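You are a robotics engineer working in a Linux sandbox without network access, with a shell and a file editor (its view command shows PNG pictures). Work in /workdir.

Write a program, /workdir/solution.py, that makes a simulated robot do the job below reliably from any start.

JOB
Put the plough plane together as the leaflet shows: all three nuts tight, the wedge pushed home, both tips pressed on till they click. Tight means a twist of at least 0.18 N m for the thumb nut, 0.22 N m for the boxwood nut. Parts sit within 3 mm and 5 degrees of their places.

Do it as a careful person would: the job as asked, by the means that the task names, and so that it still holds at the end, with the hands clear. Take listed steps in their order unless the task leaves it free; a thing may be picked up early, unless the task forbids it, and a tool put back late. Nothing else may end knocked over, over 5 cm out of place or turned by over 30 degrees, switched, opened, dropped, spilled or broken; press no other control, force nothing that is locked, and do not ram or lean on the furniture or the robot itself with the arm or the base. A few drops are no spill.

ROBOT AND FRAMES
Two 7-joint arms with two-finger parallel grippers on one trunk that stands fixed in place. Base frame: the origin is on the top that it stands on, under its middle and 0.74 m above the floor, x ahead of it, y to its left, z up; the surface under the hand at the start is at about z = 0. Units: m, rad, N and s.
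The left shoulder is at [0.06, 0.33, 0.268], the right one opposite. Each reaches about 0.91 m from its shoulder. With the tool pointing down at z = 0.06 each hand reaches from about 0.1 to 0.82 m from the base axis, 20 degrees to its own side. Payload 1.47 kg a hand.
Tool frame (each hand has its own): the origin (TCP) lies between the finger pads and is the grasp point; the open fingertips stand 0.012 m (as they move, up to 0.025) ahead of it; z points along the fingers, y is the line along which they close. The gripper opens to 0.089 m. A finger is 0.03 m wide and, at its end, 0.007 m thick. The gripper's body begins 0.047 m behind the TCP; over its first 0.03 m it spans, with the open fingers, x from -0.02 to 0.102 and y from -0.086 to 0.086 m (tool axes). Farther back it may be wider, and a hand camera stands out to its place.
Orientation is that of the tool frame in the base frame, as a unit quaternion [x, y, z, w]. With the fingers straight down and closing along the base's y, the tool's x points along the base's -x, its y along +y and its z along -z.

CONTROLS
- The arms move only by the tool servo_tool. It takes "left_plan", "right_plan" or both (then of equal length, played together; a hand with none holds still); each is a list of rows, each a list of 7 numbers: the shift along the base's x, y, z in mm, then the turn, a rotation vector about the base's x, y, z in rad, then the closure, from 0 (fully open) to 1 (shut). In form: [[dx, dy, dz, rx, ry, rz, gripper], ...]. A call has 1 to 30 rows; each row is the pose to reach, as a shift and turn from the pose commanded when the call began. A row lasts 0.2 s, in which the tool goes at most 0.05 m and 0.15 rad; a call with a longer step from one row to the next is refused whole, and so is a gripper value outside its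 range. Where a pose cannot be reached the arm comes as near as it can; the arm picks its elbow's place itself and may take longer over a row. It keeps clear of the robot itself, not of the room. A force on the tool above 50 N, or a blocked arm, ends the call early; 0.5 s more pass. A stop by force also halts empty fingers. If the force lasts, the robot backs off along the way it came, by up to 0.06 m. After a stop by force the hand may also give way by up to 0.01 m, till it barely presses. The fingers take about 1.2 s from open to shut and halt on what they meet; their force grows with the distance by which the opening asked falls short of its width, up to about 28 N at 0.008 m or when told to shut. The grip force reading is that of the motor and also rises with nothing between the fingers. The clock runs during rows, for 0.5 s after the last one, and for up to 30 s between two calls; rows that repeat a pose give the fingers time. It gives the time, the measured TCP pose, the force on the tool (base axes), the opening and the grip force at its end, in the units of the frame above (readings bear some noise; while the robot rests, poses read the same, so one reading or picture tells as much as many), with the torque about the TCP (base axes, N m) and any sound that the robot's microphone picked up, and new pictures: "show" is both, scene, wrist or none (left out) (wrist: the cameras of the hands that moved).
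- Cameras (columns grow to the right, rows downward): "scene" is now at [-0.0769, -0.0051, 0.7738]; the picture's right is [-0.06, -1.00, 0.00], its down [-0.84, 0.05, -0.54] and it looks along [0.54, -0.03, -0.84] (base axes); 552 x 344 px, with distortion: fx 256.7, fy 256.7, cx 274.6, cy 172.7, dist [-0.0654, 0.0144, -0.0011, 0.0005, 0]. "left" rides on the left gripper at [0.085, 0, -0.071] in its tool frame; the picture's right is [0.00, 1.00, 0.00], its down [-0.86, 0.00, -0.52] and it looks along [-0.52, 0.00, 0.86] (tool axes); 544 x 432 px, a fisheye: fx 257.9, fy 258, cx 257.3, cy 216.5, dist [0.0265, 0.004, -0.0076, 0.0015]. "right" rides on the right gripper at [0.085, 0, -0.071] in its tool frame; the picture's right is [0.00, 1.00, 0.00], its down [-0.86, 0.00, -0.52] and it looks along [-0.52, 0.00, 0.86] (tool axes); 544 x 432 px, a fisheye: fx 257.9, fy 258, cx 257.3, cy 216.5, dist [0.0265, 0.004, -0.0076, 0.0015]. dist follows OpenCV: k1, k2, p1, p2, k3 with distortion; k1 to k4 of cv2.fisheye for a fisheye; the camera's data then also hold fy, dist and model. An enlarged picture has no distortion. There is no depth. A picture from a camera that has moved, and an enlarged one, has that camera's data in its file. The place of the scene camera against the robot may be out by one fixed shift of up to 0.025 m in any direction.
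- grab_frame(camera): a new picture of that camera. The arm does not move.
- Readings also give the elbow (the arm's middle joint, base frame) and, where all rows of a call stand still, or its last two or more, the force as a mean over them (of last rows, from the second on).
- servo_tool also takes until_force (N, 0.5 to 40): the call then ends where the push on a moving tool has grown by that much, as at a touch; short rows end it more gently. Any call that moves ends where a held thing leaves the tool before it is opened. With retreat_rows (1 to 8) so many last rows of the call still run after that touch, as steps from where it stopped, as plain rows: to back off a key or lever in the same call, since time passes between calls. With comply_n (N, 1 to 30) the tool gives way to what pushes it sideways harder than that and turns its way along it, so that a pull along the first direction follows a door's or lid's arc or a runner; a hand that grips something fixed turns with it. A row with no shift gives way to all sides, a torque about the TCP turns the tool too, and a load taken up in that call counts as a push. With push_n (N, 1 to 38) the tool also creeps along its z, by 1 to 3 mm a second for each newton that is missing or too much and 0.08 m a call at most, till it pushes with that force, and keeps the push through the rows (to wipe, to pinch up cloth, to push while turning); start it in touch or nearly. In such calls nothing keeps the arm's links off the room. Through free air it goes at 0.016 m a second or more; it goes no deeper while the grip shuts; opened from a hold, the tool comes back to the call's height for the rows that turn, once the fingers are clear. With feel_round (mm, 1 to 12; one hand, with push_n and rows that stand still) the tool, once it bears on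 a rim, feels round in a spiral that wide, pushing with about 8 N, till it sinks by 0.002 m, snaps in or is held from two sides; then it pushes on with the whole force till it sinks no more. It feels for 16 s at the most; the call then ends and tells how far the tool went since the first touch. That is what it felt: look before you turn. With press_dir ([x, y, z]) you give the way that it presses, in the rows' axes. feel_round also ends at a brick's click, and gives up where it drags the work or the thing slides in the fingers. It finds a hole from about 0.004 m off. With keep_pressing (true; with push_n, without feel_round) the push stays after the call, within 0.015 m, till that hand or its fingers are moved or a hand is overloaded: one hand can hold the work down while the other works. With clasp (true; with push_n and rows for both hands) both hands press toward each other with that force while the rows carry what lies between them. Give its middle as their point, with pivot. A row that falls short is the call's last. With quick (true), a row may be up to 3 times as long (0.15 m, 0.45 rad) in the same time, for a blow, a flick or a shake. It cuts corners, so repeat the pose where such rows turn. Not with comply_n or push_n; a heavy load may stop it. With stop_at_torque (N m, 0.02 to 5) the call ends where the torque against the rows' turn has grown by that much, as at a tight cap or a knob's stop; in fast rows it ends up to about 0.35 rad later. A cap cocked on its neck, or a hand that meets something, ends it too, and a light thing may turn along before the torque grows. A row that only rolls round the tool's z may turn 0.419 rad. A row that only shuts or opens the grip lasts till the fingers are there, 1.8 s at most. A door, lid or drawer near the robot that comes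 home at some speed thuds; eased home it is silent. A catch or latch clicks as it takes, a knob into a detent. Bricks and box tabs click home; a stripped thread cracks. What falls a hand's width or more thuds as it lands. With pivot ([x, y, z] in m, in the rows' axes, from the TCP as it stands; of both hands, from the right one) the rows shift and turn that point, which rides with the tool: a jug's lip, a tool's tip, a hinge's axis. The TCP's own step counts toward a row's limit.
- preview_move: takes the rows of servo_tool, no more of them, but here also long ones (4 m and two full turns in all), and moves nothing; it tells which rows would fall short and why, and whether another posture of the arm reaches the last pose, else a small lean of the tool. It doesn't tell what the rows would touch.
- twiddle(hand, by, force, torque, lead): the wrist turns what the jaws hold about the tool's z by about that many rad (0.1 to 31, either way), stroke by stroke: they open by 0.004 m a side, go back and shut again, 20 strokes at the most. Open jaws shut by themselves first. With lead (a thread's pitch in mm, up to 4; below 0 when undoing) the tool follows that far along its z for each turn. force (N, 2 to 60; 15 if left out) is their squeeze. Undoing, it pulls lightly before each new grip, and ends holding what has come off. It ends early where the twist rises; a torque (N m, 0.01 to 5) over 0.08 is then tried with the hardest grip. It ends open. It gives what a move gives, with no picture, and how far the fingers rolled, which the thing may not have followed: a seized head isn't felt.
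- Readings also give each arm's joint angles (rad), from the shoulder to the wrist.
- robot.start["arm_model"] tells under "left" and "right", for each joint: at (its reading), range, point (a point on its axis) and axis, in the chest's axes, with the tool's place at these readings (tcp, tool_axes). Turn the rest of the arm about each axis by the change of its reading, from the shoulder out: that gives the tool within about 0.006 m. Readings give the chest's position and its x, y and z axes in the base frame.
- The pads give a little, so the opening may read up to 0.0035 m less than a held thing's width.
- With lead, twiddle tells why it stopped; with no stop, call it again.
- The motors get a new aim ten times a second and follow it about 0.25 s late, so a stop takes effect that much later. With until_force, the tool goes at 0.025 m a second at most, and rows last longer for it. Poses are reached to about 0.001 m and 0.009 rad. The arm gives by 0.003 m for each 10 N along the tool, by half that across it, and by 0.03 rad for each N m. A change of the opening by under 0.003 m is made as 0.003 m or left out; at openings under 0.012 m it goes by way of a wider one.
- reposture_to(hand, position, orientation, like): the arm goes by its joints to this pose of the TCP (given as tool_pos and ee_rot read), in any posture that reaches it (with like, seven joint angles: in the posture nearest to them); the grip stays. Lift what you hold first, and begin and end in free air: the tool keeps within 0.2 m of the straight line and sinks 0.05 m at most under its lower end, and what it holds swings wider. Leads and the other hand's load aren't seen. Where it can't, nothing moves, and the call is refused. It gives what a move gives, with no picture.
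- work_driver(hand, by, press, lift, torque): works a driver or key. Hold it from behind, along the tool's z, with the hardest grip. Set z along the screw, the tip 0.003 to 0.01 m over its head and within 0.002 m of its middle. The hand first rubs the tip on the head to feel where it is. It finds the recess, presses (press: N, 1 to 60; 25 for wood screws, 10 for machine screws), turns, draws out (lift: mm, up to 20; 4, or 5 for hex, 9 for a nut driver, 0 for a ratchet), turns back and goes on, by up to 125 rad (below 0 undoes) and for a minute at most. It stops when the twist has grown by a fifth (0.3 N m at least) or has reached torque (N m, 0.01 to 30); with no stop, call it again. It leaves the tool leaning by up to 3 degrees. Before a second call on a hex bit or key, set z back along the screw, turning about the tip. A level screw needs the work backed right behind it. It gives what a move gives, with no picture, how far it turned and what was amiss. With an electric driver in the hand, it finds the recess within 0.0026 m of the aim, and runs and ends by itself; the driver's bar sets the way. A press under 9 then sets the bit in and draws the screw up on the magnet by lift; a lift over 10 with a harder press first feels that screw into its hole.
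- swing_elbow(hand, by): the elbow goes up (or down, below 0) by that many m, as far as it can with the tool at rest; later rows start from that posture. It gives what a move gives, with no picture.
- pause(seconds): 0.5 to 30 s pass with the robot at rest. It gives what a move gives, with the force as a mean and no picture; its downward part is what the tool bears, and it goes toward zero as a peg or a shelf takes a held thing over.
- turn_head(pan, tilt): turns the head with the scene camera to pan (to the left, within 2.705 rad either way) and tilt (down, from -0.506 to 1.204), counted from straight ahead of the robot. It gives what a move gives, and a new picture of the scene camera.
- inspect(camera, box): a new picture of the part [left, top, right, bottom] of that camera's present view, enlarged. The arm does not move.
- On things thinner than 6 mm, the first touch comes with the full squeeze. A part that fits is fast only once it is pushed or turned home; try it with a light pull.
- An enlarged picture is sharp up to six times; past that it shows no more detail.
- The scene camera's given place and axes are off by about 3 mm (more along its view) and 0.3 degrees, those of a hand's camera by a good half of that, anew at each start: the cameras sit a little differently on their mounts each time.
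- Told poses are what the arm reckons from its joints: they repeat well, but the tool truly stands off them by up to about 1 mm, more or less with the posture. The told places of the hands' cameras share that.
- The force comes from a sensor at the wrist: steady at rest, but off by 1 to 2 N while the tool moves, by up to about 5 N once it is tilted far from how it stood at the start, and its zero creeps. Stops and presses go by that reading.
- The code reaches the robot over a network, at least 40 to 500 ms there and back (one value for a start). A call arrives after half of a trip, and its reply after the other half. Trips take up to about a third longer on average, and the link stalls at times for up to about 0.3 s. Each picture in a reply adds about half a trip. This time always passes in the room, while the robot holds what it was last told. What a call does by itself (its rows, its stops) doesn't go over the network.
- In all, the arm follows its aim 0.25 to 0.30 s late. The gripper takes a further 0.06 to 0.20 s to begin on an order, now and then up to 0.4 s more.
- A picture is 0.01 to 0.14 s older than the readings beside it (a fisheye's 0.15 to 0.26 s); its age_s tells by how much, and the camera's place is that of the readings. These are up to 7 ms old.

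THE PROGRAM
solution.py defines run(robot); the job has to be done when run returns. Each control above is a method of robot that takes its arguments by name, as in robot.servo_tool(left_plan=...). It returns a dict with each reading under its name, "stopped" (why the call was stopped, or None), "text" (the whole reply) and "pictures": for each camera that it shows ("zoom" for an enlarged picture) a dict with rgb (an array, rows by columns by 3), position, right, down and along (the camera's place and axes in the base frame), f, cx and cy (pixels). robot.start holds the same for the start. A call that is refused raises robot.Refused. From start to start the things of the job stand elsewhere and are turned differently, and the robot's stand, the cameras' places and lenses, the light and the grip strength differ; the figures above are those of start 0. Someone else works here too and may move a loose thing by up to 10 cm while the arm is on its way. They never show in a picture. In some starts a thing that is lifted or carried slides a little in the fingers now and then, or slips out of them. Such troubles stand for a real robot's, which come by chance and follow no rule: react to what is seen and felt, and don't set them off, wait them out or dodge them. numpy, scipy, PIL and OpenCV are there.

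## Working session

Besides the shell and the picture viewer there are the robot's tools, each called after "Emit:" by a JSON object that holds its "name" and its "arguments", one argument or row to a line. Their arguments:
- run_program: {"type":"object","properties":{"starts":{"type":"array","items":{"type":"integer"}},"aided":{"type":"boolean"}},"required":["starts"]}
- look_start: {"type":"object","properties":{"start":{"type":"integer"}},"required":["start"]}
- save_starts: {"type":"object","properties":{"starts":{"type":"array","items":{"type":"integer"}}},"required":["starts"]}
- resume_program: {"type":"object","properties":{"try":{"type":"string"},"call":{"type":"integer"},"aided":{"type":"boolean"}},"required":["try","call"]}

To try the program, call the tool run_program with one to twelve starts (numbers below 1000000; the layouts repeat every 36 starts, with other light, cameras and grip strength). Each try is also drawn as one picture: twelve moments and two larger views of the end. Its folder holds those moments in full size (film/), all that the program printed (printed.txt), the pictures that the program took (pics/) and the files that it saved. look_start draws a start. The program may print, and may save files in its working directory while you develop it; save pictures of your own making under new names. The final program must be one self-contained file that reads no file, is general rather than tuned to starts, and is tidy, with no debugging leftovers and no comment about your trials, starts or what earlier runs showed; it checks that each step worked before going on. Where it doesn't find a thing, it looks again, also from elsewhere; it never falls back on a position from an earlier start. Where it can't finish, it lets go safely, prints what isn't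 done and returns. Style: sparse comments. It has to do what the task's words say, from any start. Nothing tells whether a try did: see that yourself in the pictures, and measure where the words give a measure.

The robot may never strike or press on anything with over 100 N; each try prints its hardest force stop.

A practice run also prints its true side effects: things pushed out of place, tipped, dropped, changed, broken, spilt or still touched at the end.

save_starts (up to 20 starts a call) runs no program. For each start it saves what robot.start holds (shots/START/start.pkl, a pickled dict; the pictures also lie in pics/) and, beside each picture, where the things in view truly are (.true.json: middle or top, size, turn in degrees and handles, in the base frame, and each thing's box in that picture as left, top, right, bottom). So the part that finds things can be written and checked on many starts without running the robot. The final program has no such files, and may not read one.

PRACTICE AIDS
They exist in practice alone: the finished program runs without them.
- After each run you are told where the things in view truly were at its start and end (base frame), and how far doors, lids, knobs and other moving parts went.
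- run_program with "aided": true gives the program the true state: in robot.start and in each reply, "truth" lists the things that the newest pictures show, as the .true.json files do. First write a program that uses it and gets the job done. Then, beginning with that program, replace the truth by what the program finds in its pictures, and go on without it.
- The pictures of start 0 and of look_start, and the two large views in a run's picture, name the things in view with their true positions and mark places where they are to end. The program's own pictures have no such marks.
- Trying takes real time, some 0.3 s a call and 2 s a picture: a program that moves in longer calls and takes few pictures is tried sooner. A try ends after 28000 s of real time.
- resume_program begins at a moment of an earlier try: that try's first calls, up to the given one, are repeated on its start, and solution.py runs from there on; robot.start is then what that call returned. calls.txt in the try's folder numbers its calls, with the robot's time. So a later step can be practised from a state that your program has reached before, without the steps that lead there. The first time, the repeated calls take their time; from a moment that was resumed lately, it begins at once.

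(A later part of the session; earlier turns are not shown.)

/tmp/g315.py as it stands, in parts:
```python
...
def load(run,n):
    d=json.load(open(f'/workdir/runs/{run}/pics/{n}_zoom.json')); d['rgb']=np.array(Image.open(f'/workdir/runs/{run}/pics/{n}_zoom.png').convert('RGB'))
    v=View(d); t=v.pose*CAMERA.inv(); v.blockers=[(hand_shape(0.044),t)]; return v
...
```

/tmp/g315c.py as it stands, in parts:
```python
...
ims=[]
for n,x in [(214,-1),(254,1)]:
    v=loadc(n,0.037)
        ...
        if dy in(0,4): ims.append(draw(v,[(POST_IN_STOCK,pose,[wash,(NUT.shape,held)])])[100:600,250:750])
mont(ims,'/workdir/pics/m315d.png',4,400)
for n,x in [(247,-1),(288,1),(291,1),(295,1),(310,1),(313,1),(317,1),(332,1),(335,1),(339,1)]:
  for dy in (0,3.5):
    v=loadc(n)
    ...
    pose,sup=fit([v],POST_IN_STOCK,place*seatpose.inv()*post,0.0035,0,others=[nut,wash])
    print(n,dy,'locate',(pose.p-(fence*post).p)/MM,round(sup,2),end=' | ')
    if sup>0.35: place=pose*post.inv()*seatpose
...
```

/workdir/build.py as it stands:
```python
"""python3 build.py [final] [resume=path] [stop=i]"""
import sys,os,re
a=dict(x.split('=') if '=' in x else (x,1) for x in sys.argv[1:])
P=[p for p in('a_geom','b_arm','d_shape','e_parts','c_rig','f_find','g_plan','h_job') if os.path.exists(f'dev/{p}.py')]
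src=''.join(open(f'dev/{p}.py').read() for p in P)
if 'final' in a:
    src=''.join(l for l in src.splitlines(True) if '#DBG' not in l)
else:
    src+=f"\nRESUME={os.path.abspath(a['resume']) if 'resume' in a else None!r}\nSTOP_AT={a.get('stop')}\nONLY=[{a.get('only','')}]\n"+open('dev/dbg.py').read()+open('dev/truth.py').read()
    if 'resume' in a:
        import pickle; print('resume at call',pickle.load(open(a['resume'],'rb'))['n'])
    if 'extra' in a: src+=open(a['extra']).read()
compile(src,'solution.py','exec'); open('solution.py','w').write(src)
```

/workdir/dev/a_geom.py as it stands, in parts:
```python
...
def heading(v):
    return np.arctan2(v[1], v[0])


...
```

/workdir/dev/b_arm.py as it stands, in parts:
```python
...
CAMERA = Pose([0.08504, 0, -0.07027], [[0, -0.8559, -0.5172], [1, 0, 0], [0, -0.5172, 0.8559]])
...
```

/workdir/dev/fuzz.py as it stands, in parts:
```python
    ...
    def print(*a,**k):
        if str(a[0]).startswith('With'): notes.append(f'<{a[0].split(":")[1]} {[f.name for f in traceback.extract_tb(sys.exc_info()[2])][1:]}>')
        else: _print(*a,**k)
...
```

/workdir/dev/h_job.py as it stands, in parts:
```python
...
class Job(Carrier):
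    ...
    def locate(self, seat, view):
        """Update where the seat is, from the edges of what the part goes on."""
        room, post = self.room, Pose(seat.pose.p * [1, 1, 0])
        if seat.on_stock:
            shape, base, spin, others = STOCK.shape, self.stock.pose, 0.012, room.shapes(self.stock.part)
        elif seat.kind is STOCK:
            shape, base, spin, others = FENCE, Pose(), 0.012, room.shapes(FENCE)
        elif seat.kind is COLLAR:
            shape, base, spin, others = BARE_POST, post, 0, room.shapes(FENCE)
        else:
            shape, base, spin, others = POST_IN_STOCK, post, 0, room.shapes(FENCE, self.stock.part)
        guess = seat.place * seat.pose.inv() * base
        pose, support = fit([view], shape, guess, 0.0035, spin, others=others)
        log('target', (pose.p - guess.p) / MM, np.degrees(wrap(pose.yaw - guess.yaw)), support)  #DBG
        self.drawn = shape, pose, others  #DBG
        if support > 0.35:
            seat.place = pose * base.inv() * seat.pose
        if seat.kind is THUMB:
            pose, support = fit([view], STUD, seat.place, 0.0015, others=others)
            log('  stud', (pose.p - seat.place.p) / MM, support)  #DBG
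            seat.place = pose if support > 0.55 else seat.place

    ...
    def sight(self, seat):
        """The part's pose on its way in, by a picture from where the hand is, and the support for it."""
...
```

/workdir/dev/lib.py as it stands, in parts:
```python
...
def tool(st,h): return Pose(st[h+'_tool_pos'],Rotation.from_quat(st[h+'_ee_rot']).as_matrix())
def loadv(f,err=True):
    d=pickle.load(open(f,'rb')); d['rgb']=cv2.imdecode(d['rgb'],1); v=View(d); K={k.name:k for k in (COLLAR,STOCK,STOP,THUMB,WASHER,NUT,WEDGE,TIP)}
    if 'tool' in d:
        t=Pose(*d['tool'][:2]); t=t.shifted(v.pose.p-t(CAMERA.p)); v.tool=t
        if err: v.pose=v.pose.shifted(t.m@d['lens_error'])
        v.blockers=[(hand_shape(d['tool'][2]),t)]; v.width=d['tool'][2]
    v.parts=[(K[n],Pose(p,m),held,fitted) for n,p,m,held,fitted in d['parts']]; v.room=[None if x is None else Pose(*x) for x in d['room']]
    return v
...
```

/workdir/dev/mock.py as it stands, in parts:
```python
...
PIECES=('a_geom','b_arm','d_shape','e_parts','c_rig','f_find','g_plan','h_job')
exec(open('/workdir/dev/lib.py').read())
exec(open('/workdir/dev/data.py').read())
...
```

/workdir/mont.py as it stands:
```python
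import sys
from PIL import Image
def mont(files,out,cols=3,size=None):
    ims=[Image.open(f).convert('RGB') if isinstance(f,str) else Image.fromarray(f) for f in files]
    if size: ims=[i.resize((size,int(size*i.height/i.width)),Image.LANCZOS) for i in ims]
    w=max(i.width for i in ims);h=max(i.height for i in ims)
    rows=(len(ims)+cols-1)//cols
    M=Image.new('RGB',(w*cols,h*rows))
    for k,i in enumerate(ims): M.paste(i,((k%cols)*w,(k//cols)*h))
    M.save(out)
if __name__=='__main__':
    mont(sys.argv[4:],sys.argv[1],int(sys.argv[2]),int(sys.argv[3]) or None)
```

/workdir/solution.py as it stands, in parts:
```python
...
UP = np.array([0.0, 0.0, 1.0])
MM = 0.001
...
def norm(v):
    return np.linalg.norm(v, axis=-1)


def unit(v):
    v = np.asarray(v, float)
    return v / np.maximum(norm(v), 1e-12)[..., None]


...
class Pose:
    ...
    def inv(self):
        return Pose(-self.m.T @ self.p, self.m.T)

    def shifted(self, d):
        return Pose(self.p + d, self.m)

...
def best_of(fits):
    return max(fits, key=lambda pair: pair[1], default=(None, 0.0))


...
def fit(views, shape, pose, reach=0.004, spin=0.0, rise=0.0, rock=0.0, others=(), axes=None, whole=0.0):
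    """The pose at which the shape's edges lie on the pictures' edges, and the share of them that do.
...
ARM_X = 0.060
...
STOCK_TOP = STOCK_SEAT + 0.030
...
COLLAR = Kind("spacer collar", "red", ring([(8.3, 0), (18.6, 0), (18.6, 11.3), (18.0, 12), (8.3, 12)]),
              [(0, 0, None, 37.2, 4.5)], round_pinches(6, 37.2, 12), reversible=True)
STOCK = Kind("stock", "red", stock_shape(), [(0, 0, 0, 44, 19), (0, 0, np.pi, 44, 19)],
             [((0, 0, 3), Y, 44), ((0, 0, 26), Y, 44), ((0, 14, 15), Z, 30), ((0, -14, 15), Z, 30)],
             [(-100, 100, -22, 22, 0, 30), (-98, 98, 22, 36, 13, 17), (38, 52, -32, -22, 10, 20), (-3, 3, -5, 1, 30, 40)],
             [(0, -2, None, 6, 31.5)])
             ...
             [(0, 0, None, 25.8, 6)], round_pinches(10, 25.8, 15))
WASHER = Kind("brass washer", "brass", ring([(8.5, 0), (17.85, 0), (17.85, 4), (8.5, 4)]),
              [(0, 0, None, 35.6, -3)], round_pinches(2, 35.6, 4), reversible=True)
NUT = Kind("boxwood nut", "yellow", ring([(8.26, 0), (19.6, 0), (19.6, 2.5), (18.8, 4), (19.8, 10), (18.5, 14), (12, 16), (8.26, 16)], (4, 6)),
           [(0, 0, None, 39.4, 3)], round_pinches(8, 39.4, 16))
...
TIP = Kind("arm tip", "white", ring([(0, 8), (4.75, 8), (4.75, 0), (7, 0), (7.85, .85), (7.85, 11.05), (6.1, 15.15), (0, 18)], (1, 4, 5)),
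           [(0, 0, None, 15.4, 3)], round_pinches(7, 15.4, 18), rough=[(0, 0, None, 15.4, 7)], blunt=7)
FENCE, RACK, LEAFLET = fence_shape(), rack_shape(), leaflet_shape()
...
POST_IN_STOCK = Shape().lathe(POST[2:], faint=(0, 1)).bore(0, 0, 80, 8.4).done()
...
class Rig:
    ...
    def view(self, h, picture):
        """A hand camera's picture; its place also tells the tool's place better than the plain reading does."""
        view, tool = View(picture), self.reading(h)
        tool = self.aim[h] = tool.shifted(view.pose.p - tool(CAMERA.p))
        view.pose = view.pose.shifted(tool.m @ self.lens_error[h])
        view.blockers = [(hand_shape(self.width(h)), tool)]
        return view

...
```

```bash
cd /workdir && cp -r dev dev_bak11 && python3 - <<'E'
p='dev/h_job.py'; s=open(p).read()
old="""        pose, support = fit([view], shape, guess, 0.0035, spin, others=others)
"""
new=old+"""        if shape is POST_IN_STOCK and support < 0.7:
            # The post's rings are much alike, so a weak fit may lie one ring off along the line of sight.
            guesses = [guess.shifted(unit((guess.p - view.pose.p) * [1, 1, 0]) * by) for by in np.linspace(-0.0045, 0.0045, 7)]
            pose, support = best_of([(pose, support), *(fit([view], shape, g, 0.002, others=others) for g in guesses)])
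"""
assert s.count(old)==1; open(p,'w').write(s.replace(old,new))
E
python3 build.py final && cp solution.py final_v4.py && cp final_v3.py solution.py && diff final_v3.py final_v4.py
cat > /tmp/nl3.py <<'E'
exec(open('/workdir/dev/lib.py').read())
from multiprocessing import Pool
def loc(v,guess,others,new):
    pose,support=fit([v],POST_IN_STOCK,guess,0.0035,0,others=others)
    if new and support<0.7:
        gs=[guess.shifted(unit((guess.p-v.pose.p)*[1,1,0])*by) for by in np.linspace(-0.0045,0.0045,7)]
        pose,support=best_of([(pose,support),*(fit([v],POST_IN_STOCK,g,0.002,others=others) for g in gs)])
    return pose,support
def one(f):
    try:
        d=pickle.load(open(f,'rb'))
        if 'tool' not in d or any(held for n,p,m,held,fit_ in d['parts']): return
        v=loadv(f)
    except Exception as e: return
    fence=v.room[0]
    if fence is None: return
    x=fence.inv()(v.tool.p)
    if abs(abs(x[0])-ARM_X)>0.01 or abs(x[1])>0.01 or not 0.12<x[2]<0.19: return
    post=fence*Pose([np.copysign(ARM_X,x[0]),0,0])
    on=[(k,p) for k,p,h,ft in v.parts if ft and norm((p.p-post.p)[:2])<0.008]
    if not on: return
    kind,pp=max(on,key=lambda a:[COLLAR,WASHER,NUT,TIP].index(a[0]))
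    if kind not in (WASHER,NUT): return
    guess=Pose(pp.p*[1,1,0],post.m)
    others=[(k.shape,p) for k,p,h,_ in v.parts if k is not STOCK]
    place=lambda g:Pose(g.p+UP*(STOCK_TOP+0.004*(kind is NUT)))
    out=[]
    for new in (0,1):
        g,s=loc(v,guess,others,new); pl=place(g if s>0.35 else guess)
        across=unit(np.cross(UP,pl.p-v.pose.p))
        r=best_of(fit([v],kind.shape,pl.shifted(UP*o),0.003,0,others=[(k.shape,p) for k,p,h,_ in v.parts if p is not pp]+[(FENCE,fence)],axes=np.c_[UP,across,np.cross(UP,across)]) for o in (0,0.004,0.008))
        out.append(((g.p-guess.p)[:2]/MM,s,(r[0].p-pl.p)[2]/MM,r[1]))
    return f,kind.name,out
fs=sorted(f for r in ('047','048','049','051','052') for f in glob.glob(f'/workdir/runs/{r}_*/v*.pkl'))
with Pool(2) as P: R=[r for r in P.map(one,fs,16) if r]
for k in ('brass washer','boxwood nut'):
    S=[r for r in R if r[1]==k]; print(k,len(S))
    for new in (0,1): print(' new',new,'gap pct',np.percentile([r[2][new][2] for r in S],[0,2,25,50,75,98,100]),'support',np.percentile([r[2][new][3] for r in S],[0,5,50]),'loc',np.percentile([r[2][new][1] for r in S],[0,5,50]))
    for r in S:
        a,b=r[2]
        if norm(a[0]-b[0])>0.5: print('  ',r[0][14:],a[0],np.round(a[1:],2),'->',b[0],np.round(b[1:],2))
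E
OMP_NUM_THREADS=1 timeout 560 python3 /tmp/nl3.py
python3 - <<'E'
s=open('/tmp/g315c.py').read()
s=s.replace("""    print(n,dy,'locate'""","""    guess=place*seatpose.inv()*post
    if sup<0.7: pose,sup=best_of([(pose,sup),*(fit([v],POST_IN_STOCK,guess.shifted(unit((guess.p-v.pose.p)*[1,1,0])*by),0.002,others=[nut,wash]) for by in np.linspace(-.0045,.0045,7))])
    print(n,dy,'locate'""").replace("for dy in (0,3.5):","for dy in (3.5,4.8):").replace("[(214,-1),(254,1)]","[]").replace("mont(ims,'/workdir/pics/m315d.png',4,400)","")
exec(s)
E
```

```text
1893a1894,1897
>         if shape is POST_IN_STOCK and support < 0.7:
>             # The post's rings are much alike, so a weak fit may lie one ring off along the line of sight.
>             guesses = [guess.shifted(unit((guess.p - view.pose.p) * [1, 1, 0]) * by) for by in np.linspace(-0.0045, 0.0045, 7)]
>             pose, support = best_of([(pose, support), *(fit([view], shape, g, 0.002, others=others) for g in guesses)])
brass washer 106
 new 0 gap pct [-1.85 -0.57 -0.06  0.39  1.33 11.46 12.18] support [0.2  0.34 0.87] loc [0.43 0.54 0.65]
 new 1 gap pct [-1.85 -0.57 -0.06  0.39  1.31 11.46 12.18] support [0.2  0.34 0.87] loc [0.44 0.55 0.66]
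boxwood nut 103
 new 0 gap pct [0.11 0.5  0.69 0.78 0.85 1.04 1.19] support [0.42 0.5  0.58] loc [0.56 0.61 0.75]
 new 1 gap pct [0.1  0.49 0.69 0.78 0.85 1.04 1.19] support [0.42 0.5  0.58] loc [0.56 0.62 0.75]
247 3.5 locate [ 1.01 -2.12  0.  ] 0.66 | nut [0.55 0.08 0.89] 0.53
247 4.8 locate [ 1.02 -2.12  0.  ] 0.66 | nut [-0.34 -0.05  0.89] 0.54
288 3.5 locate [-0.15 -1.86  0.  ] 0.67 | nut [0.27 0.01 0.91] 0.58
288 4.8 locate [-0.16 -1.86  0.  ] 0.72 | nut [0.29 0.01 0.92] 0.57
291 3.5 locate [-0.59 -1.1   0.  ] 0.73 | nut [-0.16 -0.    0.9 ] 0.6
291 4.8 locate [-0.59 -1.1   0.  ] 0.73 | nut [-0.16 -0.    0.9 ] 0.59
295 3.5 locate [-0.4  -0.11  0.  ] 0.67 | nut [0.13 0.15 0.98] 0.6
295 4.8 locate [-0.4  -0.11  0.  ] 0.65 | nut [0.13 0.15 0.98] 0.6
310 3.5 locate [-0.68 -1.04  0.  ] 0.63 | nut [-0.2   0.01  0.9 ] 0.56
310 4.8 locate [-0.69 -1.04  0.  ] 0.68 | nut [-0.19  0.01  0.9 ] 0.56
313 3.5 locate [-0.9  -0.88  0.  ] 0.65 | nut [ 0.19 -0.01  0.95] 0.56
313 4.8 locate [-0.91 -0.88  0.  ] 0.69 | nut [ 0.2  -0.01  0.95] 0.57
317 3.5 locate [-0.49 -0.28  0.  ] 0.64 | nut [0.12 0.12 0.91] 0.55
317 4.8 locate [-0.48 -0.29  0.  ] 0.63 | nut [0.11 0.11 0.89] 0.54
332 3.5 locate [-0.33 -1.51  0.  ] 0.63 | nut [-0.42  0.02  1.03] 0.56
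332 4.8 locate [-0.32 -1.51  0.  ] 0.63 | nut [-0.42  0.02  1.03] 0.57
335 3.5 locate [-0.88 -0.37  0.  ] 0.7 | nut [ 0.12 -0.01  0.96] 0.56
335 4.8 locate [-0.87 -0.37  0.  ] 0.75 | nut [ 0.12 -0.01  0.96] 0.57
339 3.5 locate [-0.7   0.29  0.  ] 0.65 | nut [0.1  0.1  0.88] 0.58
339 4.8 locate [-0.7   0.29  0.  ] 0.64 | nut [0.1  0.1  0.88] 0.58
```

```bash
cd /workdir && cp final_v4.py solution.py && grep -c "DBG\|open(" solution.py
```

```text
0
```

Emit:
{"name": "run_program", "arguments": {
  "starts": [324,325,362,327,328,329,330,331,332,333,334,335]
}}

```text
start 324: the program ran to its end; ended at 685 s after 277 calls; force stops 0; side effects: none; picture: runs/057_start324/film.png
truly, at the start (base frame, m): plough stock middle [0.263, -0.154, 0.02], turned 114.0 degrees; wedge middle [0.143, 0.099, 0.006], turned 92.0 degrees; depth stop middle [0.709, 0.167, 0.009], turned -152.0 degrees; spacer collar middle [0.521, -0.037, 0.006], turned -166.0 degrees; brass washer middle [0.695, -0.035, 0.019], turned 0.0 degrees; spacer collar middle [0.48, -0.15, 0.006], turned -21.0 degrees; brass washer middle [0.75, -0.035, 0.019], turned 0.0 degrees; thumb nut middle [0.793, -0.181, 0.008], turned 29.0 degrees; boxwood nut middle [0.631, -0.142, 0.008], turned 112.0 degrees; arm tip middle [0.605, 0.191, 0.009], turned 164.0 degrees; boxwood nut middle [0.67, 0.168, 0.008], turned 92.0 degrees; plough fence middle [0.5, 0.056, 0.061], turned 0.0 degrees; leaflet middle [0.596, 0.364, 0.133], turned 3.0 degrees
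truly, at the end (base frame, m): plough stock middle [0.499, 0.036, 0.07], turned 0.0 degrees; wedge middle [0.524, 0.015, 0.065], turned 130.0 degrees; depth stop middle [0.499, 0.038, 0.086], turned -1.0 degrees; spacer collar middle [0.44, 0.036, 0.044], turned 157.0 degrees; brass washer middle [0.439, 0.035, 0.082], turned 17.0 degrees; spacer collar middle [0.56, 0.036, 0.044], turned -21.0 degrees; brass washer middle [0.56, 0.035, 0.082], turned 1.0 degrees; thumb nut middle [0.499, 0.031, 0.09], turned 118.0 degrees; boxwood nut middle [0.559, 0.036, 0.092], turned -93.0 degrees; arm tip middle [0.559, 0.036, 0.113], turned 149.0 degrees; boxwood nut middle [0.439, 0.036, 0.092], turned -158.0 degrees; arm tip middle [0.439, 0.036, 0.113], turned 21.0 degrees; leaflet middle [0.596, 0.364, 0.133], turned 3.0 degrees
The plough plane is assembled.

start 325: the program ran to its end; ended at 646 s after 302 calls; force stops 0; side effects: none; picture: runs/057_start325/film.png
truly, at the start (base frame, m): plough stock middle [0.301, 0.102, 0.02], turned 106.0 degrees; wedge middle [0.384, -0.094, 0.006], turned 62.0 degrees; depth stop middle [0.679, -0.074, 0.015], turned -129.0 degrees; spacer collar middle [0.554, -0.058, 0.006], turned 138.0 degrees; brass washer middle [0.695, -0.035, 0.019], turned 0.0 degrees; spacer collar middle [0.291, -0.198, 0.006], turned -130.0 degrees; brass washer middle [0.75, -0.035, 0.019], turned 0.0 degrees; thumb nut middle [0.569, 0.161, 0.008], turned -22.0 degrees; boxwood nut middle [0.82, 0.17, 0.008], turned 123.0 degrees; arm tip middle [0.729, -0.181, 0.009], turned -129.0 degrees; boxwood nut middle [0.642, 0.037, 0.008], turned 174.0 degrees; arm tip middle [0.505, 0.158, 0.009], turned 123.0 degrees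; leaflet middle [0.422, 0.35, 0.133], turned 0.0 degrees; plough fence middle [0.5, 0.056, 0.061], turned 0.0 degrees
truly, at the end (base frame, m): plough stock middle [0.499, 0.036, 0.07], turned 0.0 degrees; wedge middle [0.524, 0.015, 0.065], turned 130.0 degrees; depth stop middle [0.499, 0.038, 0.086], turned 0.0 degrees; spacer collar middle [0.44, 0.036, 0.044], turned 155.0 degrees; brass washer middle [0.44, 0.036, 0.082], turned 15.0 degrees; spacer collar middle [0.56, 0.035, 0.044], turned -130.0 degrees; brass washer middle [0.559, 0.036, 0.082], turned 0.0 degrees; thumb nut middle [0.499, 0.032, 0.09], turned 34.0 degrees; boxwood nut middle [0.559, 0.035, 0.092], turned -52.0 degrees; arm tip middle [0.559, 0.035, 0.113], turned -114.0 degrees; boxwood nut middle [0.439, 0.036, 0.092], turned 0.0 degrees; arm tip middle [0.439, 0.036, 0.113], turned 123.0 degrees; leaflet middle [0.422, 0.35, 0.133], turned 0.0 degrees
With the spacer collar: the spacer collar is not where it was.
The plough plane is assembled.

start 362: the program ran to its end; ended at 681 s after 318 calls; force stops 0; side effects: none; picture: runs/057_start362/film.png
truly, at the start (base frame, m): plough stock middle [0.781, -0.008, 0.02], turned -13.0 degrees; wedge middle [0.681, -0.192, 0.006], turned 99.0 degrees; depth stop middle [0.129, -0.128, 0.015], turned 158.0 degrees; spacer collar middle [0.498, -0.166, 0.006], turned -98.0 degrees; brass washer middle [0.205, 0.035, 0.019], turned -180.0 degrees; spacer collar middle [0.301, -0.134, 0.006], turned -168.0 degrees; brass washer middle [0.15, 0.035, 0.019], turned -180.0 degrees; thumb nut middle [0.14, -0.16, 0.008], turned 67.0 degrees; boxwood nut middle [0.121, 0.113, 0.008], turned 94.0 degrees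; arm tip middle [0.266, -0.077, 0.009], turned -89.0 degrees; boxwood nut middle [0.112, 0.205, 0.008], turned -116.0 degrees; arm tip middle [0.441, 0.02, 0.009], turned 44.0 degrees; leaflet middle [0.383, -0.343, 0.133], turned 176.0 degrees; plough fence middle [0.4, -0.056, 0.061], turned -180.0 degrees
truly, at the end (base frame, m): plough stock middle [0.4, -0.036, 0.07], turned -180.0 degrees; wedge middle [0.375, -0.015, 0.065], turned -50.0 degrees; depth stop middle [0.4, -0.038, 0.086], turned 180.0 degrees; spacer collar middle [0.341, -0.036, 0.044], turned -90.0 degrees; brass washer middle [0.461, -0.036, 0.082], turned -165.0 degrees; spacer collar middle [0.461, -0.036, 0.044], turned -123.0 degrees; brass washer middle [0.341, -0.036, 0.082], turned 164.0 degrees; thumb nut middle [0.4, -0.031, 0.09], turned -147.0 degrees; boxwood nut middle [0.461, -0.035, 0.092], turned -109.0 degrees; arm tip middle [0.341, -0.035, 0.113], turned 46.0 degrees; boxwood nut middle [0.341, -0.035, 0.092], turned 65.0 degrees; arm tip middle [0.461, -0.035, 0.113], turned -1.0 degrees; leaflet middle [0.383, -0.343, 0.133], turned 176.0 degrees
With the boxwood nut: the part slipped out of the fingers.
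With the boxwood nut: the part slipped out of the fingers.
The plough plane is assembled.

start 327: the program ran to its end; ended at 661 s after 287 calls; force stops 0; side effects: none; picture: runs/057_start327/film.png
truly, at the start (base frame, m): plough stock middle [0.58, 0.176, 0.02], turned 151.0 degrees; wedge middle [0.798, 0.046, 0.006], turned 160.0 degrees; depth stop middle [0.129, -0.066, 0.009], turned -15.0 degrees; spacer collar middle [0.628, 0.023, 0.006], turned -104.0 degrees; brass washer middle [0.255, 0.035, 0.019], turned -180.0 degrees; spacer collar middle [0.779, -0.185, 0.006], turned -48.0 degrees; brass washer middle [0.2, 0.035, 0.019], turned -180.0 degrees; thumb nut middle [0.272, -0.203, 0.008], turned 148.0 degrees; boxwood nut middle [0.273, -0.106, 0.008], turned 38.0 degrees; arm tip middle [0.398, -0.214, 0.009], turned -27.0 degrees; boxwood nut middle [0.246, 0.223, 0.008], turned -9.0 degrees; arm tip middle [0.412, 0.041, 0.009], turned -157.0 degrees; leaflet middle [0.398, -0.366, 0.133], turned -178.0 degrees; plough fence middle [0.45, -0.056, 0.061], turned -180.0 degrees
truly, at the end (base frame, m): plough stock middle [0.45, -0.036, 0.07], turned -180.0 degrees; wedge middle [0.425, -0.015, 0.065], turned -50.0 degrees; depth stop middle [0.45, -0.038, 0.086], turned 180.0 degrees; spacer collar middle [0.51, -0.036, 0.044], turned -115.0 degrees; brass washer middle [0.511, -0.035, 0.082], turned -164.0 degrees; brass washer middle [0.391, -0.035, 0.082], turned -158.0 degrees; thumb nut middle [0.45, -0.032, 0.09], turned -83.0 degrees; boxwood nut middle [0.51, -0.035, 0.092], turned -165.0 degrees; arm tip middle [0.39, -0.035, 0.113], turned -42.0 degrees; boxwood nut middle [0.39, -0.035,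 0.092], turned 101.0 degrees; arm tip middle [0.51, -0.035, 0.113], turned 95.0 degrees; leaflet middle [0.398, -0.366, 0.133], turned -178.0 degrees
The plough plane is assembled.

start 328: the program ran to its end; ended at 767 s after 276 calls; force stops 0; side effects: none; picture: runs/057_start328/film.png
truly, at the start (base frame, m): plough stock middle [0.43, -0.171, 0.02], turned -112.0 degrees; wedge middle [0.429, 0.161, 0.006], turned 26.0 degrees; depth stop middle [0.607, -0.07, 0.009], turned -4.0 degrees; spacer collar middle [0.289, 0.025, 0.006], turned -89.0 degrees; brass washer middle [0.695, -0.035, 0.019], turned 0.0 degrees; spacer collar middle [0.25, -0.117, 0.006], turned 54.0 degrees; brass washer middle [0.75, -0.035, 0.019], turned 0.0 degrees; thumb nut middle [0.551, 0.185, 0.008], turned -29.0 degrees; boxwood nut middle [0.76, 0.153, 0.008], turned -166.0 degrees; arm tip middle [0.589, -0.246, 0.009], turned 74.0 degrees; boxwood nut middle [0.692, 0.038, 0.008], turned -53.0 degrees; arm tip middle [0.361, 0.012, 0.009], turned 177.0 degrees; plough fence middle [0.5, 0.056, 0.061], turned 0.0 degrees; leaflet middle [0.54, 0.358, 0.133], turned 1.0 degrees
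truly, at the end (base frame, m): plough stock middle [0.5, 0.035, 0.07], turned 0.0 degrees; wedge middle [0.525, 0.014, 0.065], turned 130.0 degrees; depth stop middle [0.5, 0.037, 0.086], turned 0.0 degrees; spacer collar middle [0.44, 0.035, 0.044], turned -103.0 degrees; brass washer middle [0.44, 0.034, 0.082], turned 16.0 degrees; spacer collar middle [0.56, 0.035, 0.044], turned 39.0 degrees; brass washer middle [0.56, 0.034, 0.082], turned 0.0 degrees; thumb nut middle [0.5, 0.031, 0.09], turned 29.0 degrees; boxwood nut middle [0.56, 0.035, 0.092], turned -43.0 degrees; arm tip middle [0.56, 0.035, 0.113], turned 89.0 degrees; boxwood nut middle [0.44, 0.035, 0.092], turned 89.0 degrees; arm tip middle [0.44, 0.035, 0.113], turned 57.0 degrees; leaflet middle [0.54, 0.358, 0.133], turned 1.0 degrees
With the boxwood nut: the left arm has no clear way.
With the boxwood nut: the left arm has no clear way.
The plough plane is assembled.

start 329: the program ran to its end; ended at 625 s after 274 calls; force stops 0; side effects: none; picture: runs/057_start329/film.png
truly, at the start (base frame, m): plough stock middle [0.772, 0.188, 0.02], turned 23.0 degrees; wedge middle [0.742, -0.067, 0.006], turned -72.0 degrees; depth stop middle [0.324, -0.09, 0.009], turned 53.0 degrees; spacer collar middle [0.725, -0.2, 0.006], turned -35.0 degrees; brass washer middle [0.305, 0.035, 0.019], turned -180.0 degrees; spacer collar middle [0.577, 0.164, 0.006], turned -139.0 degrees; brass washer middle [0.25, 0.035, 0.019], turned -180.0 degrees; thumb nut middle [0.211, -0.082, 0.008], turned -69.0 degrees; boxwood nut middle [0.385, -0.198, 0.008], turned 64.0 degrees; arm tip middle [0.283, 0.099, 0.009], turned 7.0 degrees; boxwood nut middle [0.421, 0.102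, 0.008], turned 120.0 degrees; arm tip middle [0.553, -0.13, 0.009], turned -59.0 degrees; leaflet middle [0.424, -0.366, 0.133], turned -177.0 degrees; plough fence middle [0.5, -0.056, 0.061], turned -180.0 degrees
truly, at the end (base frame, m): plough stock middle [0.501, -0.036, 0.07], turned -180.0 degrees; wedge middle [0.476, -0.015, 0.065], turned -50.0 degrees; depth stop middle [0.501, -0.038, 0.086], turned -179.0 degrees; spacer collar middle [0.441, -0.036, 0.044], turned -2.0 degrees; brass washer middle [0.56, -0.036, 0.082], turned -165.0 degrees; spacer collar middle [0.561, -0.036, 0.044], turned -154.0 degrees; brass washer middle [0.44, -0.036, 0.082], turned -161.0 degrees; thumb nut middle [0.501, -0.032, 0.09], turned 107.0 degrees; boxwood nut middle [0.441, -0.035, 0.092], turned -157.0 degrees; arm tip middle [0.441, -0.035, 0.113], turned 7.0 degrees; boxwood nut middle [0.561, -0.035, 0.092], turned 178.0 degrees; arm tip middle [0.561, -0.035, 0.113], turned 1.0 degrees; leaflet middle [0.424, -0.366, 0.133], turned -177.0 degrees
With the boxwood nut: the boxwood nut is not where it was.
The plough plane is assembled.

start 330: the program ran to its end; ended at 649 s after 296 calls; force stops 0; side effects: none; picture: runs/057_start330/film.png
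truly, at the start (base frame, m): plough stock middle [0.854, 0.125, 0.02], turned 80.0 degrees; wedge middle [0.652, 0.028, 0.006], turned -123.0 degrees; depth stop middle [0.342, -0.151, 0.009], turned -138.0 degrees; spacer collar middle [0.404, 0.025, 0.006], turned -73.0 degrees; brass washer middle [0.305, 0.035, 0.019], turned -180.0 degrees; spacer collar middle [0.718, -0.091, 0.006], turned 130.0 degrees; brass washer middle [0.25, 0.035, 0.019], turned -180.0 degrees; thumb nut middle [0.178, -0.093, 0.008], turned 17.0 degrees; boxwood nut middle [0.315, -0.066, 0.008], turned 177.0 degrees; arm tip middle [0.222, -0.204, 0.009], turned 63.0 degrees; boxwood nut middle [0.132, 0.072, 0.008], turned -83.0 degrees; arm tip middle [0.389, 0.088, 0.009], turned 83.0 degrees; plough fence middle [0.5, -0.056, 0.061], turned -180.0 degrees; leaflet middle [0.554, -0.352, 0.133], turned -174.0 degrees
truly, at the end (base frame, m): plough stock middle [0.501, -0.036, 0.07], turned -180.0 degrees; wedge middle [0.476, -0.015, 0.065], turned -50.0 degrees; depth stop middle [0.501, -0.038, 0.086], turned 180.0 degrees; spacer collar middle [0.561, -0.036, 0.044], turned -12.0 degrees; brass washer middle [0.441, -0.035, 0.082], turned -45.0 degrees; brass washer middle [0.56, -0.036, 0.082], turned -120.0 degrees; thumb nut middle [0.501, -0.031, 0.09], turned -167.0 degrees; boxwood nut middle [0.561, -0.035, 0.092], turned -2.0 degrees; arm tip middle [0.441, -0.035, 0.113], turned 92.0 degrees; boxwood nut middle [0.441, -0.035, 0.092], turned 15.0 degrees; arm tip middle [0.561, -0.035, 0.113], turned 82.0 degrees; leaflet middle [0.554, -0.352, 0.133], turned -174.0 degrees
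With the brass washer: the part slipped out of the fingers.
With the brass washer: the part slipped out of the fingers.
The plough plane is assembled.

start 331: the program ran to its end; ended at 638 s after 291 calls; force stops 0; side effects: none; picture: runs/057_start331/film.png
truly, at the start (base frame, m): plough stock middle [0.738, 0.075, 0.02], turned 178.0 degrees; wedge middle [0.491, 0.099, 0.006], turned -74.0 degrees; depth stop middle [0.2, -0.095, 0.009], turned -113.0 degrees; spacer collar middle [0.613, -0.043, 0.006], turned 104.0 degrees; brass washer middle [0.255, 0.035, 0.019], turned -180.0 degrees; spacer collar middle [0.575, -0.158, 0.006], turned 78.0 degrees; brass washer middle [0.2, 0.035, 0.019], turned -180.0 degrees; thumb nut middle [0.177, -0.233, 0.008], turned -84.0 degrees; boxwood nut middle [0.324, 0.061, 0.008], turned -72.0 degrees; arm tip middle [0.265, -0.08, 0.009], turned 67.0 degrees; boxwood nut middle [0.229, -0.154, 0.008], turned 166.0 degrees; arm tip middle [0.361, -0.206, 0.009], turned 99.0 degrees; leaflet middle [0.39, -0.371, 0.133], turned 178.0 degrees; plough fence middle [0.45, -0.056, 0.061], turned -180.0 degrees
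truly, at the end (base frame, m): plough stock middle [0.45, -0.036, 0.07], turned -180.0 degrees; wedge middle [0.425, -0.015, 0.065], turned -50.0 degrees; depth stop middle [0.45, -0.038, 0.086], turned -180.0 degrees; spacer collar middle [0.51, -0.036, 0.044], turned 89.0 degrees; brass washer middle [0.51, -0.036, 0.082], turned -157.0 degrees; spacer collar middle [0.39, -0.036, 0.044], turned 78.0 degrees; brass washer middle [0.389, -0.035, 0.082], turned -161.0 degrees; thumb nut middle [0.45, -0.032, 0.09], turned 121.0 degrees; boxwood nut middle [0.509, -0.035, 0.092], turned 53.0 degrees; arm tip middle [0.509, -0.035, 0.113], turned 84.0 degrees; boxwood nut middle [0.389, -0.035, 0.092], turned -23.0 degrees; arm tip middle [0.389, -0.035, 0.113], turned 99.0 degrees; leaflet middle [0.39, -0.371, 0.133], turned 178.0 degrees
The plough plane is assembled.

start 332: the program ran to its end; ended at 754 s after 307 calls; force stops 0; side effects: none; picture: runs/057_start332/film.png
truly, at the start (base frame, m): plough stock middle [0.206, 0.157, 0.02], turned 151.0 degrees; wedge middle [0.507, -0.044, 0.006], turned -8.0 degrees; depth stop middle [0.698, 0.282, 0.014], turned -161.0 degrees; spacer collar middle [0.266, 0.007, 0.006], turned -114.0 degrees; brass washer middle [0.695, -0.035, 0.019], turned 0.0 degrees; spacer collar middle [0.237, -0.06, 0.006], turned 10.0 degrees; brass washer middle [0.75, -0.035, 0.019], turned 0.0 degrees; thumb nut middle [0.695, 0.116, 0.008], turned 117.0 degrees; boxwood nut middle [0.482, 0.189, 0.008], turned 90.0 degrees; arm tip middle [0.399, 0.196, 0.009], turned 165.0 degrees; boxwood nut middle [0.745, 0.272, 0.008], turned 95.0 degrees; arm tip middle [0.652, -0.137, 0.009], turned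 -143.0 degrees; leaflet middle [0.415, 0.362, 0.133], turned -3.0 degrees; plough fence middle [0.5, 0.056, 0.061], turned 0.0 degrees
truly, at the end (base frame, m): plough stock middle [0.499, 0.035, 0.07], turned 0.0 degrees; wedge middle [0.524, 0.015, 0.065], turned 130.0 degrees; depth stop middle [0.499, 0.038, 0.086], turned 0.0 degrees; spacer collar middle [0.44, 0.036, 0.044], turned -128.0 degrees; brass washer middle [0.44, 0.035, 0.082], turned 16.0 degrees; spacer collar middle [0.56, 0.036, 0.044], turned -19.0 degrees; brass washer middle [0.56, 0.035, 0.082], turned 12.0 degrees; thumb nut middle [0.499, 0.031, 0.09], turned -128.0 degrees; boxwood nut middle [0.44, 0.035, 0.092], turned -127.0 degrees; arm tip middle [0.44, 0.035, 0.113], turned 150.0 degrees; boxwood nut middle [0.56, 0.035, 0.092], turned -157.0 degrees; arm tip middle [0.56, 0.035, 0.113], turned -128.0 degrees; leaflet middle [0.416, 0.403, 0.133], turned 0.0 degrees
With the wedge: the wedge was not caught by the fingers.
With the wedge: the wedge was not caught by the fingers.
The plough plane is assembled.

start 333: the program ran to its end; ended at 708 s after 299 calls; force stops 0; side effects: none; picture: runs/057_start333/film.png
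truly, at the start (base frame, m): plough stock middle [0.559, 0.155, 0.02], turned -102.0 degrees; wedge middle [0.798, -0.15, 0.006], turned -158.0 degrees; depth stop middle [0.393, 0.121, 0.014], turned 8.0 degrees; spacer collar middle [0.665, 0.03, 0.006], turned 26.0 degrees; brass washer middle [0.305, 0.035, 0.019], turned -180.0 degrees; spacer collar middle [0.694, 0.149, 0.006], turned 65.0 degrees; brass washer middle [0.25, 0.035, 0.019], turned 180.0 degrees; thumb nut middle [0.048, -0.061, 0.008], turned 4.0 degrees; boxwood nut middle [0.429, 0.154, 0.008], turned 94.0 degrees; arm tip middle [0.307, -0.022, 0.009], turned -152.0 degrees; boxwood nut middle [0.312, -0.207, 0.008], turned -147.0 degrees; arm tip middle [0.363, 0.109, 0.009], turned 91.0 degrees; plough fence middle [0.5, -0.056, 0.061], turned 180.0 degrees; leaflet middle [0.55, -0.376, 0.133], turned -179.0 degrees
truly, at the end (base frame, m): plough stock middle [0.5, -0.035, 0.07], turned 180.0 degrees; wedge middle [0.476, -0.015, 0.065], turned -50.0 degrees; depth stop middle [0.501, -0.038, 0.086], turned 180.0 degrees; spacer collar middle [0.561, -0.036, 0.044], turned -1.0 degrees; brass washer middle [0.561, -0.035, 0.082], turned -166.0 degrees; spacer collar middle [0.441, -0.035, 0.044], turned 35.0 degrees; brass washer middle [0.44, -0.035, 0.082], turned -162.0 degrees; thumb nut middle [0.5, -0.031, 0.09], turned -147.0 degrees; boxwood nut middle [0.561, -0.036, 0.092], turned -126.0 degrees; arm tip middle [0.561, -0.036, 0.113], turned -107.0 degrees; boxwood nut middle [0.441, -0.035, 0.092], turned -8.0 degrees; arm tip middle [0.441, -0.035, 0.113], turned 75.0 degrees; leaflet middle [0.55, -0.376, 0.133], turned -179.0 degrees
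With the spacer collar: the spacer collar is not where it was.
The plough plane is assembled.

start 334: the program ran to its end; ended at 708 s after 309 calls; force stops 0; side effects: none; picture: runs/057_start334/film.png
truly, at the start (base frame, m): plough stock middle [0.732, 0.12, 0.02], turned -17.0 degrees; wedge middle [0.597, -0.138, 0.006], turned -2.0 degrees; depth stop middle [0.341, 0.041, 0.017], turned -131.0 degrees; spacer collar middle [0.379, 0.02, 0.006], turned -171.0 degrees; brass washer middle [0.305, 0.035, 0.019], turned -180.0 degrees; spacer collar middle [0.53, 0.082, 0.006], turned -136.0 degrees; brass washer middle [0.25, 0.035, 0.019], turned 180.0 degrees; thumb nut middle [0.229, -0.151, 0.008], turned 89.0 degrees; boxwood nut middle [0.304, 0.166, 0.008], turned -83.0 degrees; arm tip middle [0.083, -0.15, 0.009], turned -133.0 degrees; boxwood nut middle [0.094, -0.001, 0.008], turned 104.0 degrees; arm tip middle [0.411, -0.21, 0.009], turned 157.0 degrees; leaflet middle [0.447, -0.352, 0.133], turned 178.0 degrees; plough fence middle [0.5, -0.056, 0.061], turned 180.0 degrees
truly, at the end (base frame, m): plough stock middle [0.501, -0.036, 0.07], turned -180.0 degrees; wedge middle [0.476, -0.015, 0.065], turned -50.0 degrees; depth stop middle [0.501, -0.039, 0.086], turned -180.0 degrees; spacer collar middle [0.44, -0.036, 0.044], turned -135.0 degrees; brass washer middle [0.56, -0.036, 0.082], turned -165.0 degrees; spacer collar middle [0.561, -0.036, 0.044], turned -136.0 degrees; brass washer middle [0.441, -0.036, 0.082], turned -159.0 degrees; thumb nut middle [0.501, -0.032, 0.09], turned -93.0 degrees; boxwood nut middle [0.561, -0.036, 0.092], turned 58.0 degrees; arm tip middle [0.441, -0.036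, 0.113], turned -103.0 degrees; boxwood nut middle [0.441, -0.036, 0.092], turned -83.0 degrees; arm tip middle [0.561, -0.036, 0.113], turned 157.0 degrees; leaflet middle [0.447, -0.352, 0.133], turned 178.0 degrees
The plough plane is assembled.

start 335: the program ran to its end; ended at 632 s after 285 calls; force stops 0; side effects: none; picture: runs/057_start335/film.png
truly, at the start (base frame, m): plough stock middle [0.732, 0.012, 0.02], turned -83.0 degrees; wedge middle [0.875, -0.156, 0.006], turned -121.0 degrees; depth stop middle [0.205, 0.105, 0.009], turned -119.0 degrees; spacer collar middle [0.539, -0.197, 0.006], turned -169.0 degrees; brass washer middle [0.305, 0.035, 0.019], turned -180.0 degrees; spacer collar middle [0.634, -0.133, 0.006], turned 112.0 degrees; brass washer middle [0.25, 0.035, 0.019], turned 180.0 degrees; thumb nut middle [0.138, -0.067, 0.008], turned -99.0 degrees; boxwood nut middle [0.439, 0.116, 0.008], turned 65.0 degrees; arm tip middle [0.387, 0.06, 0.009], turned 16.0 degrees; boxwood nut middle [0.327, -0.151, 0.008], turned 73.0 degrees; arm tip middle [0.199, 0.13, 0.009], turned 144.0 degrees; leaflet middle [0.424, -0.359, 0.133], turned -176.0 degrees; plough fence middle [0.5, -0.056, 0.061], turned 180.0 degrees
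truly, at the end (base frame, m): plough stock middle [0.5, -0.036, 0.07], turned -180.0 degrees; wedge middle [0.475, -0.016, 0.065], turned -50.0 degrees; depth stop middle [0.5, -0.038, 0.086], turned 180.0 degrees; spacer collar middle [0.561, -0.036, 0.044], turned -153.0 degrees; brass washer middle [0.561, -0.036, 0.082], turned -165.0 degrees; spacer collar middle [0.441, -0.036, 0.044], turned 112.0 degrees; brass washer middle [0.441, -0.036, 0.082], turned -164.0 degrees; thumb nut middle [0.5, -0.032, 0.09], turned 77.0 degrees; boxwood nut middle [0.561, -0.036, 0.092], turned -155.0 degrees; arm tip middle [0.561, -0.036, 0.113], turned 16.0 degrees; boxwood nut middle [0.441, -0.036, 0.092], turned -133.0 degrees; arm tip middle [0.441, -0.036, 0.113], turned 159.0 degrees; leaflet middle [0.424, -0.359, 0.133], turned -176.0 degrees
With the wedge: the wedge was not caught by the fingers.
The plough plane is assembled.
```

View /workdir/runs/057_start332/film.png

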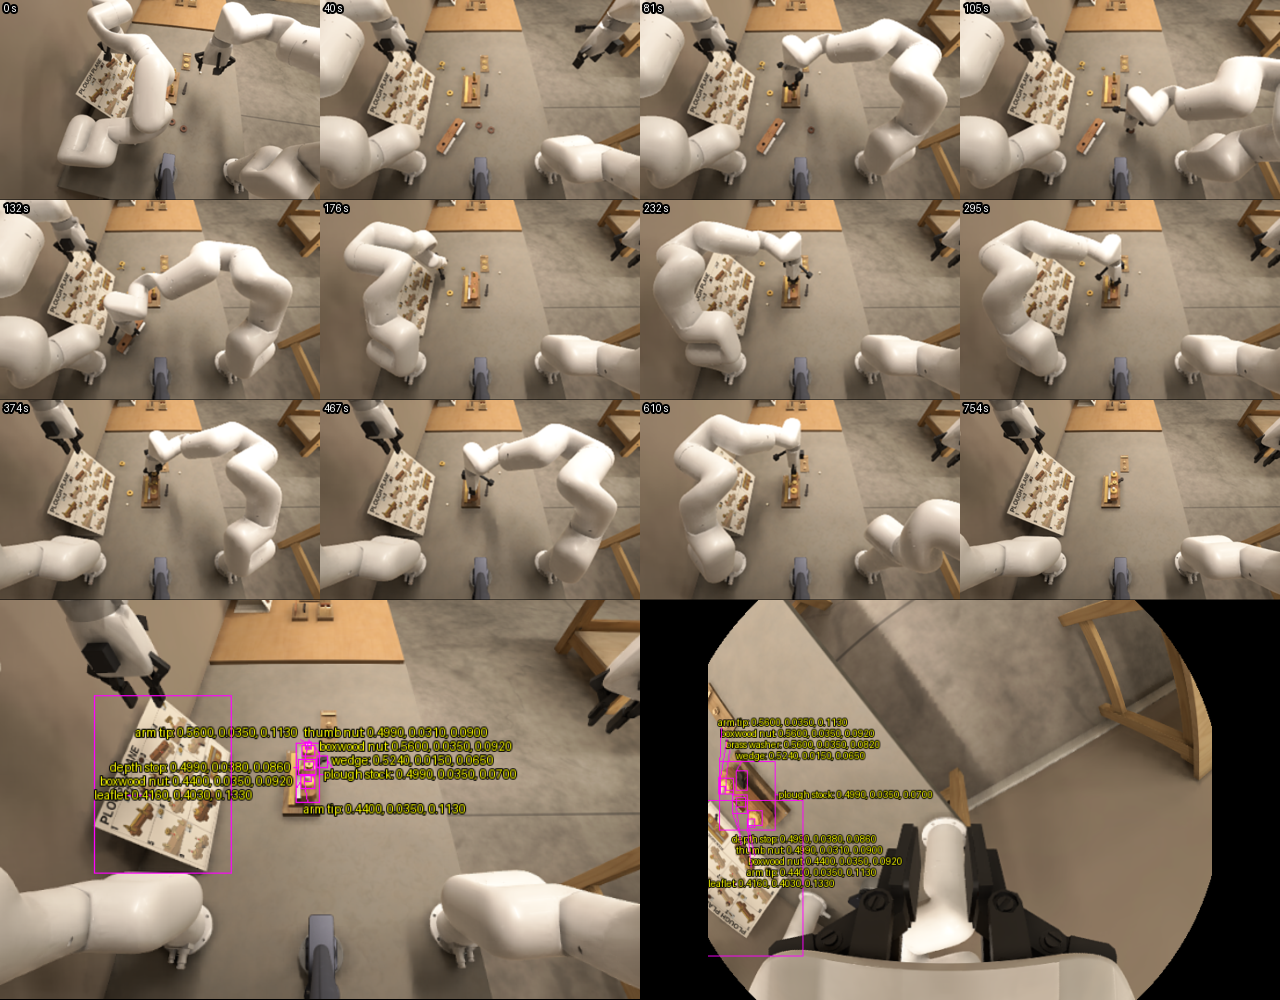

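```bash
cd /workdir; cat > /tmp/ls332.py <<'E'
import sys
exec(open('/tmp/g315.py').read().split("fence=flat")[0])
import glob,os
run=sys.argv[1]
calls=[l.split() for l in open(f'/workdir/runs/{run}/calls.txt') if 'inspect' in l]
fs=sorted(glob.glob(f'/workdir/runs/{run}/pics/*_zoom.json'))
for f,c in zip(fs,calls):
    n=os.path.basename(f)[:3]; v=load(run,n); t=v.pose*CAMERA.inv()
    print(n,'call',c[0],c[1],'scene' if v.pose.p[2]>0.7 else (np.round(t.p/MM).tolist(),round(np.degrees(heading(t.m[:,0]))),round(np.degrees(t.tilt),1)))
E
python3 /tmp/ls332.py 057_start332
```

```text
001 call 1 1.3 scene
002 call 2 2.1 scene
003 call 3 2.9 scene
005 call 5 6.3 scene
006 call 6 7.1 ([439.0, 307.0, 274.0], -180, np.float64(0.0))
007 call 7 7.8 ([444.0, -131.0, 269.0], -180, np.float64(0.0))
017 call 14 42.5 scene
018 call 15 43.0 scene
019 call 16 43.5 scene
020 call 17 43.9 scene
021 call 18 44.3 scene
022 call 19 44.7 scene
024 call 20 45.2 scene
025 call 21 45.7 scene
026 call 22 63.0 ([332.0, -516.0, 438.0], -34, np.float64(0.0))
028 call 23 63.5 ([332.0, -516.0, 438.0], -34, np.float64(0.0))
032 call 26 70.3 ([265.0, 4.0, 73.0], 60, np.float64(0.0))
037 call 30 78.2 ([441.0, 33.0, 165.0], 46, np.float64(0.0))
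038 call 31 78.8 ([441.0, 33.0, 165.0], 46, np.float64(0.0))
046 call 37 89.6 ([440.0, 35.0, 154.0], 45, np.float64(0.0))
057 call 45 106.3 ([237.0, -61.0, 73.0], 60, np.float64(0.0))
062 call 49 114.9 ([560.0, 35.0, 165.0], 30, np.float64(0.0))
070 call 55 125.5 ([561.0, 35.0, 154.0], 30, np.float64(0.0))
074 call 58 132.8 ([205.0, 157.0, 87.0], 152, np.float64(0.0))
079 call 62 144.7 ([499.0, 32.0, 179.0], 0, np.float64(0.0))
086 call 68 154.6 ([499.0, 32.0, 168.0], 0, np.float64(0.0))
088 call 70 160.1 ([421.0, 330.0, 357.0], 0, np.float64(0.0))
089 call 71 160.6 ([421.0, 330.0, 357.0], 0, np.float64(0.0))
093 call 74 168.6 ([706.0, 262.0, 85.0], -161, np.float64(0.1))
096 call 76 176.8 ([673.0, 262.0, 80.0], -158, np.float64(43.3))
102 call 81 195.4 ([501.0, 59.0, 147.0], 0, np.float64(14.2))
109 call 87 203.4 ([500.0, 60.0, 134.0], 1, np.float64(14.1))
113 call 90 208.7 ([695.0, 115.0, 75.0], -15, np.float64(0.0))
117 call 94 219.4 ([499.0, 31.0, 145.0], 120, np.float64(0.0))
156 call 126 317.2 ([500.0, 33.0, 152.0], 92, np.float64(0.0))
160 call 130 330.4 ([696.0, -37.0, 83.0], 30, np.float64(0.0))
165 call 134 340.1 ([439.0, 35.0, 158.0], 45, np.float64(0.0))
171 call 140 349.0 ([440.0, 35.0, 147.0], 45, np.float64(0.0))
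174 call 142 355.0 ([746.0, -37.0, 83.0], 30, np.float64(8.7))
178 call 146 363.7 ([558.0, 34.0, 157.0], 30, np.float64(8.7))
188 call 155 375.7 ([559.0, 33.0, 146.0], 30, np.float64(8.8))
196 call 163 390.3 ([481.0, 187.0, 71.0], 45, np.float64(0.0))
201 call 167 401.1 ([439.0, 35.0, 164.0], -165, np.float64(0.0))
234 call 196 493.9 ([437.0, 33.0, 151.0], -170, np.float64(0.1))
239 call 201 509.2 ([746.0, 275.0, 71.0], 0, np.float64(0.0))
244 call 205 519.1 ([559.0, 35.0, 164.0], 120, np.float64(0.0))
276 call 234 610.2 ([561.0, 36.0, 151.0], 91, np.float64(0.0))
281 call 239 625.2 ([508.0, -46.0, 71.0], -7, np.float64(0.2))
287 call 245 635.4 ([507.0, -46.0, 200.0], 30, np.float64(0.0))
288 call 246 635.9 ([507.0, -46.0, 200.0], 30, np.float64(0.0))
289 call 247 636.4 ([507.0, -46.0, 200.0], 30, np.float64(0.0))
290 call 248 636.9 ([507.0, -46.0, 200.0], 30, np.float64(0.0))
294 call 251 646.7 ([522.0, -54.0, 74.0], 18, np.float64(28.6))
300 call 257 658.6 ([507.0, -44.0, 200.0], 30, np.float64(0.0))
301 call 258 659.0 ([507.0, -44.0, 200.0], 30, np.float64(0.0))
302 call 259 659.5 ([507.0, -44.0, 200.0], 30, np.float64(0.0))
303 call 260 660.0 ([507.0, -44.0, 200.0], 30, np.float64(0.0))
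306 call 263 669.1 ([479.0, -65.0, 71.0], 16, np.float64(0.0))
311 call 267 680.9 ([596.0, -70.0, 86.0], 130, np.float64(0.0))
323 call 279 702.1 ([567.0, -36.0, 140.0], 131, np.float64(0.0))
326 call 282 709.5 ([397.0, 194.0, 72.0], 60, np.float64(0.0))
331 call 286 717.0 ([439.0, 34.0, 165.0], 45, np.float64(0.0))
338 call 293 726.5 ([439.0, 34.0, 167.0], 45, np.float64(0.0))
340 call 295 731.6 ([654.0, -139.0, 72.0], 15, np.float64(0.0))
344 call 299 739.2 ([559.0, 35.0, 165.0], 30, np.float64(0.0))
351 call 306 749.2 ([559.0, 34.0, 167.0], 30, np.float64(0.0))
```

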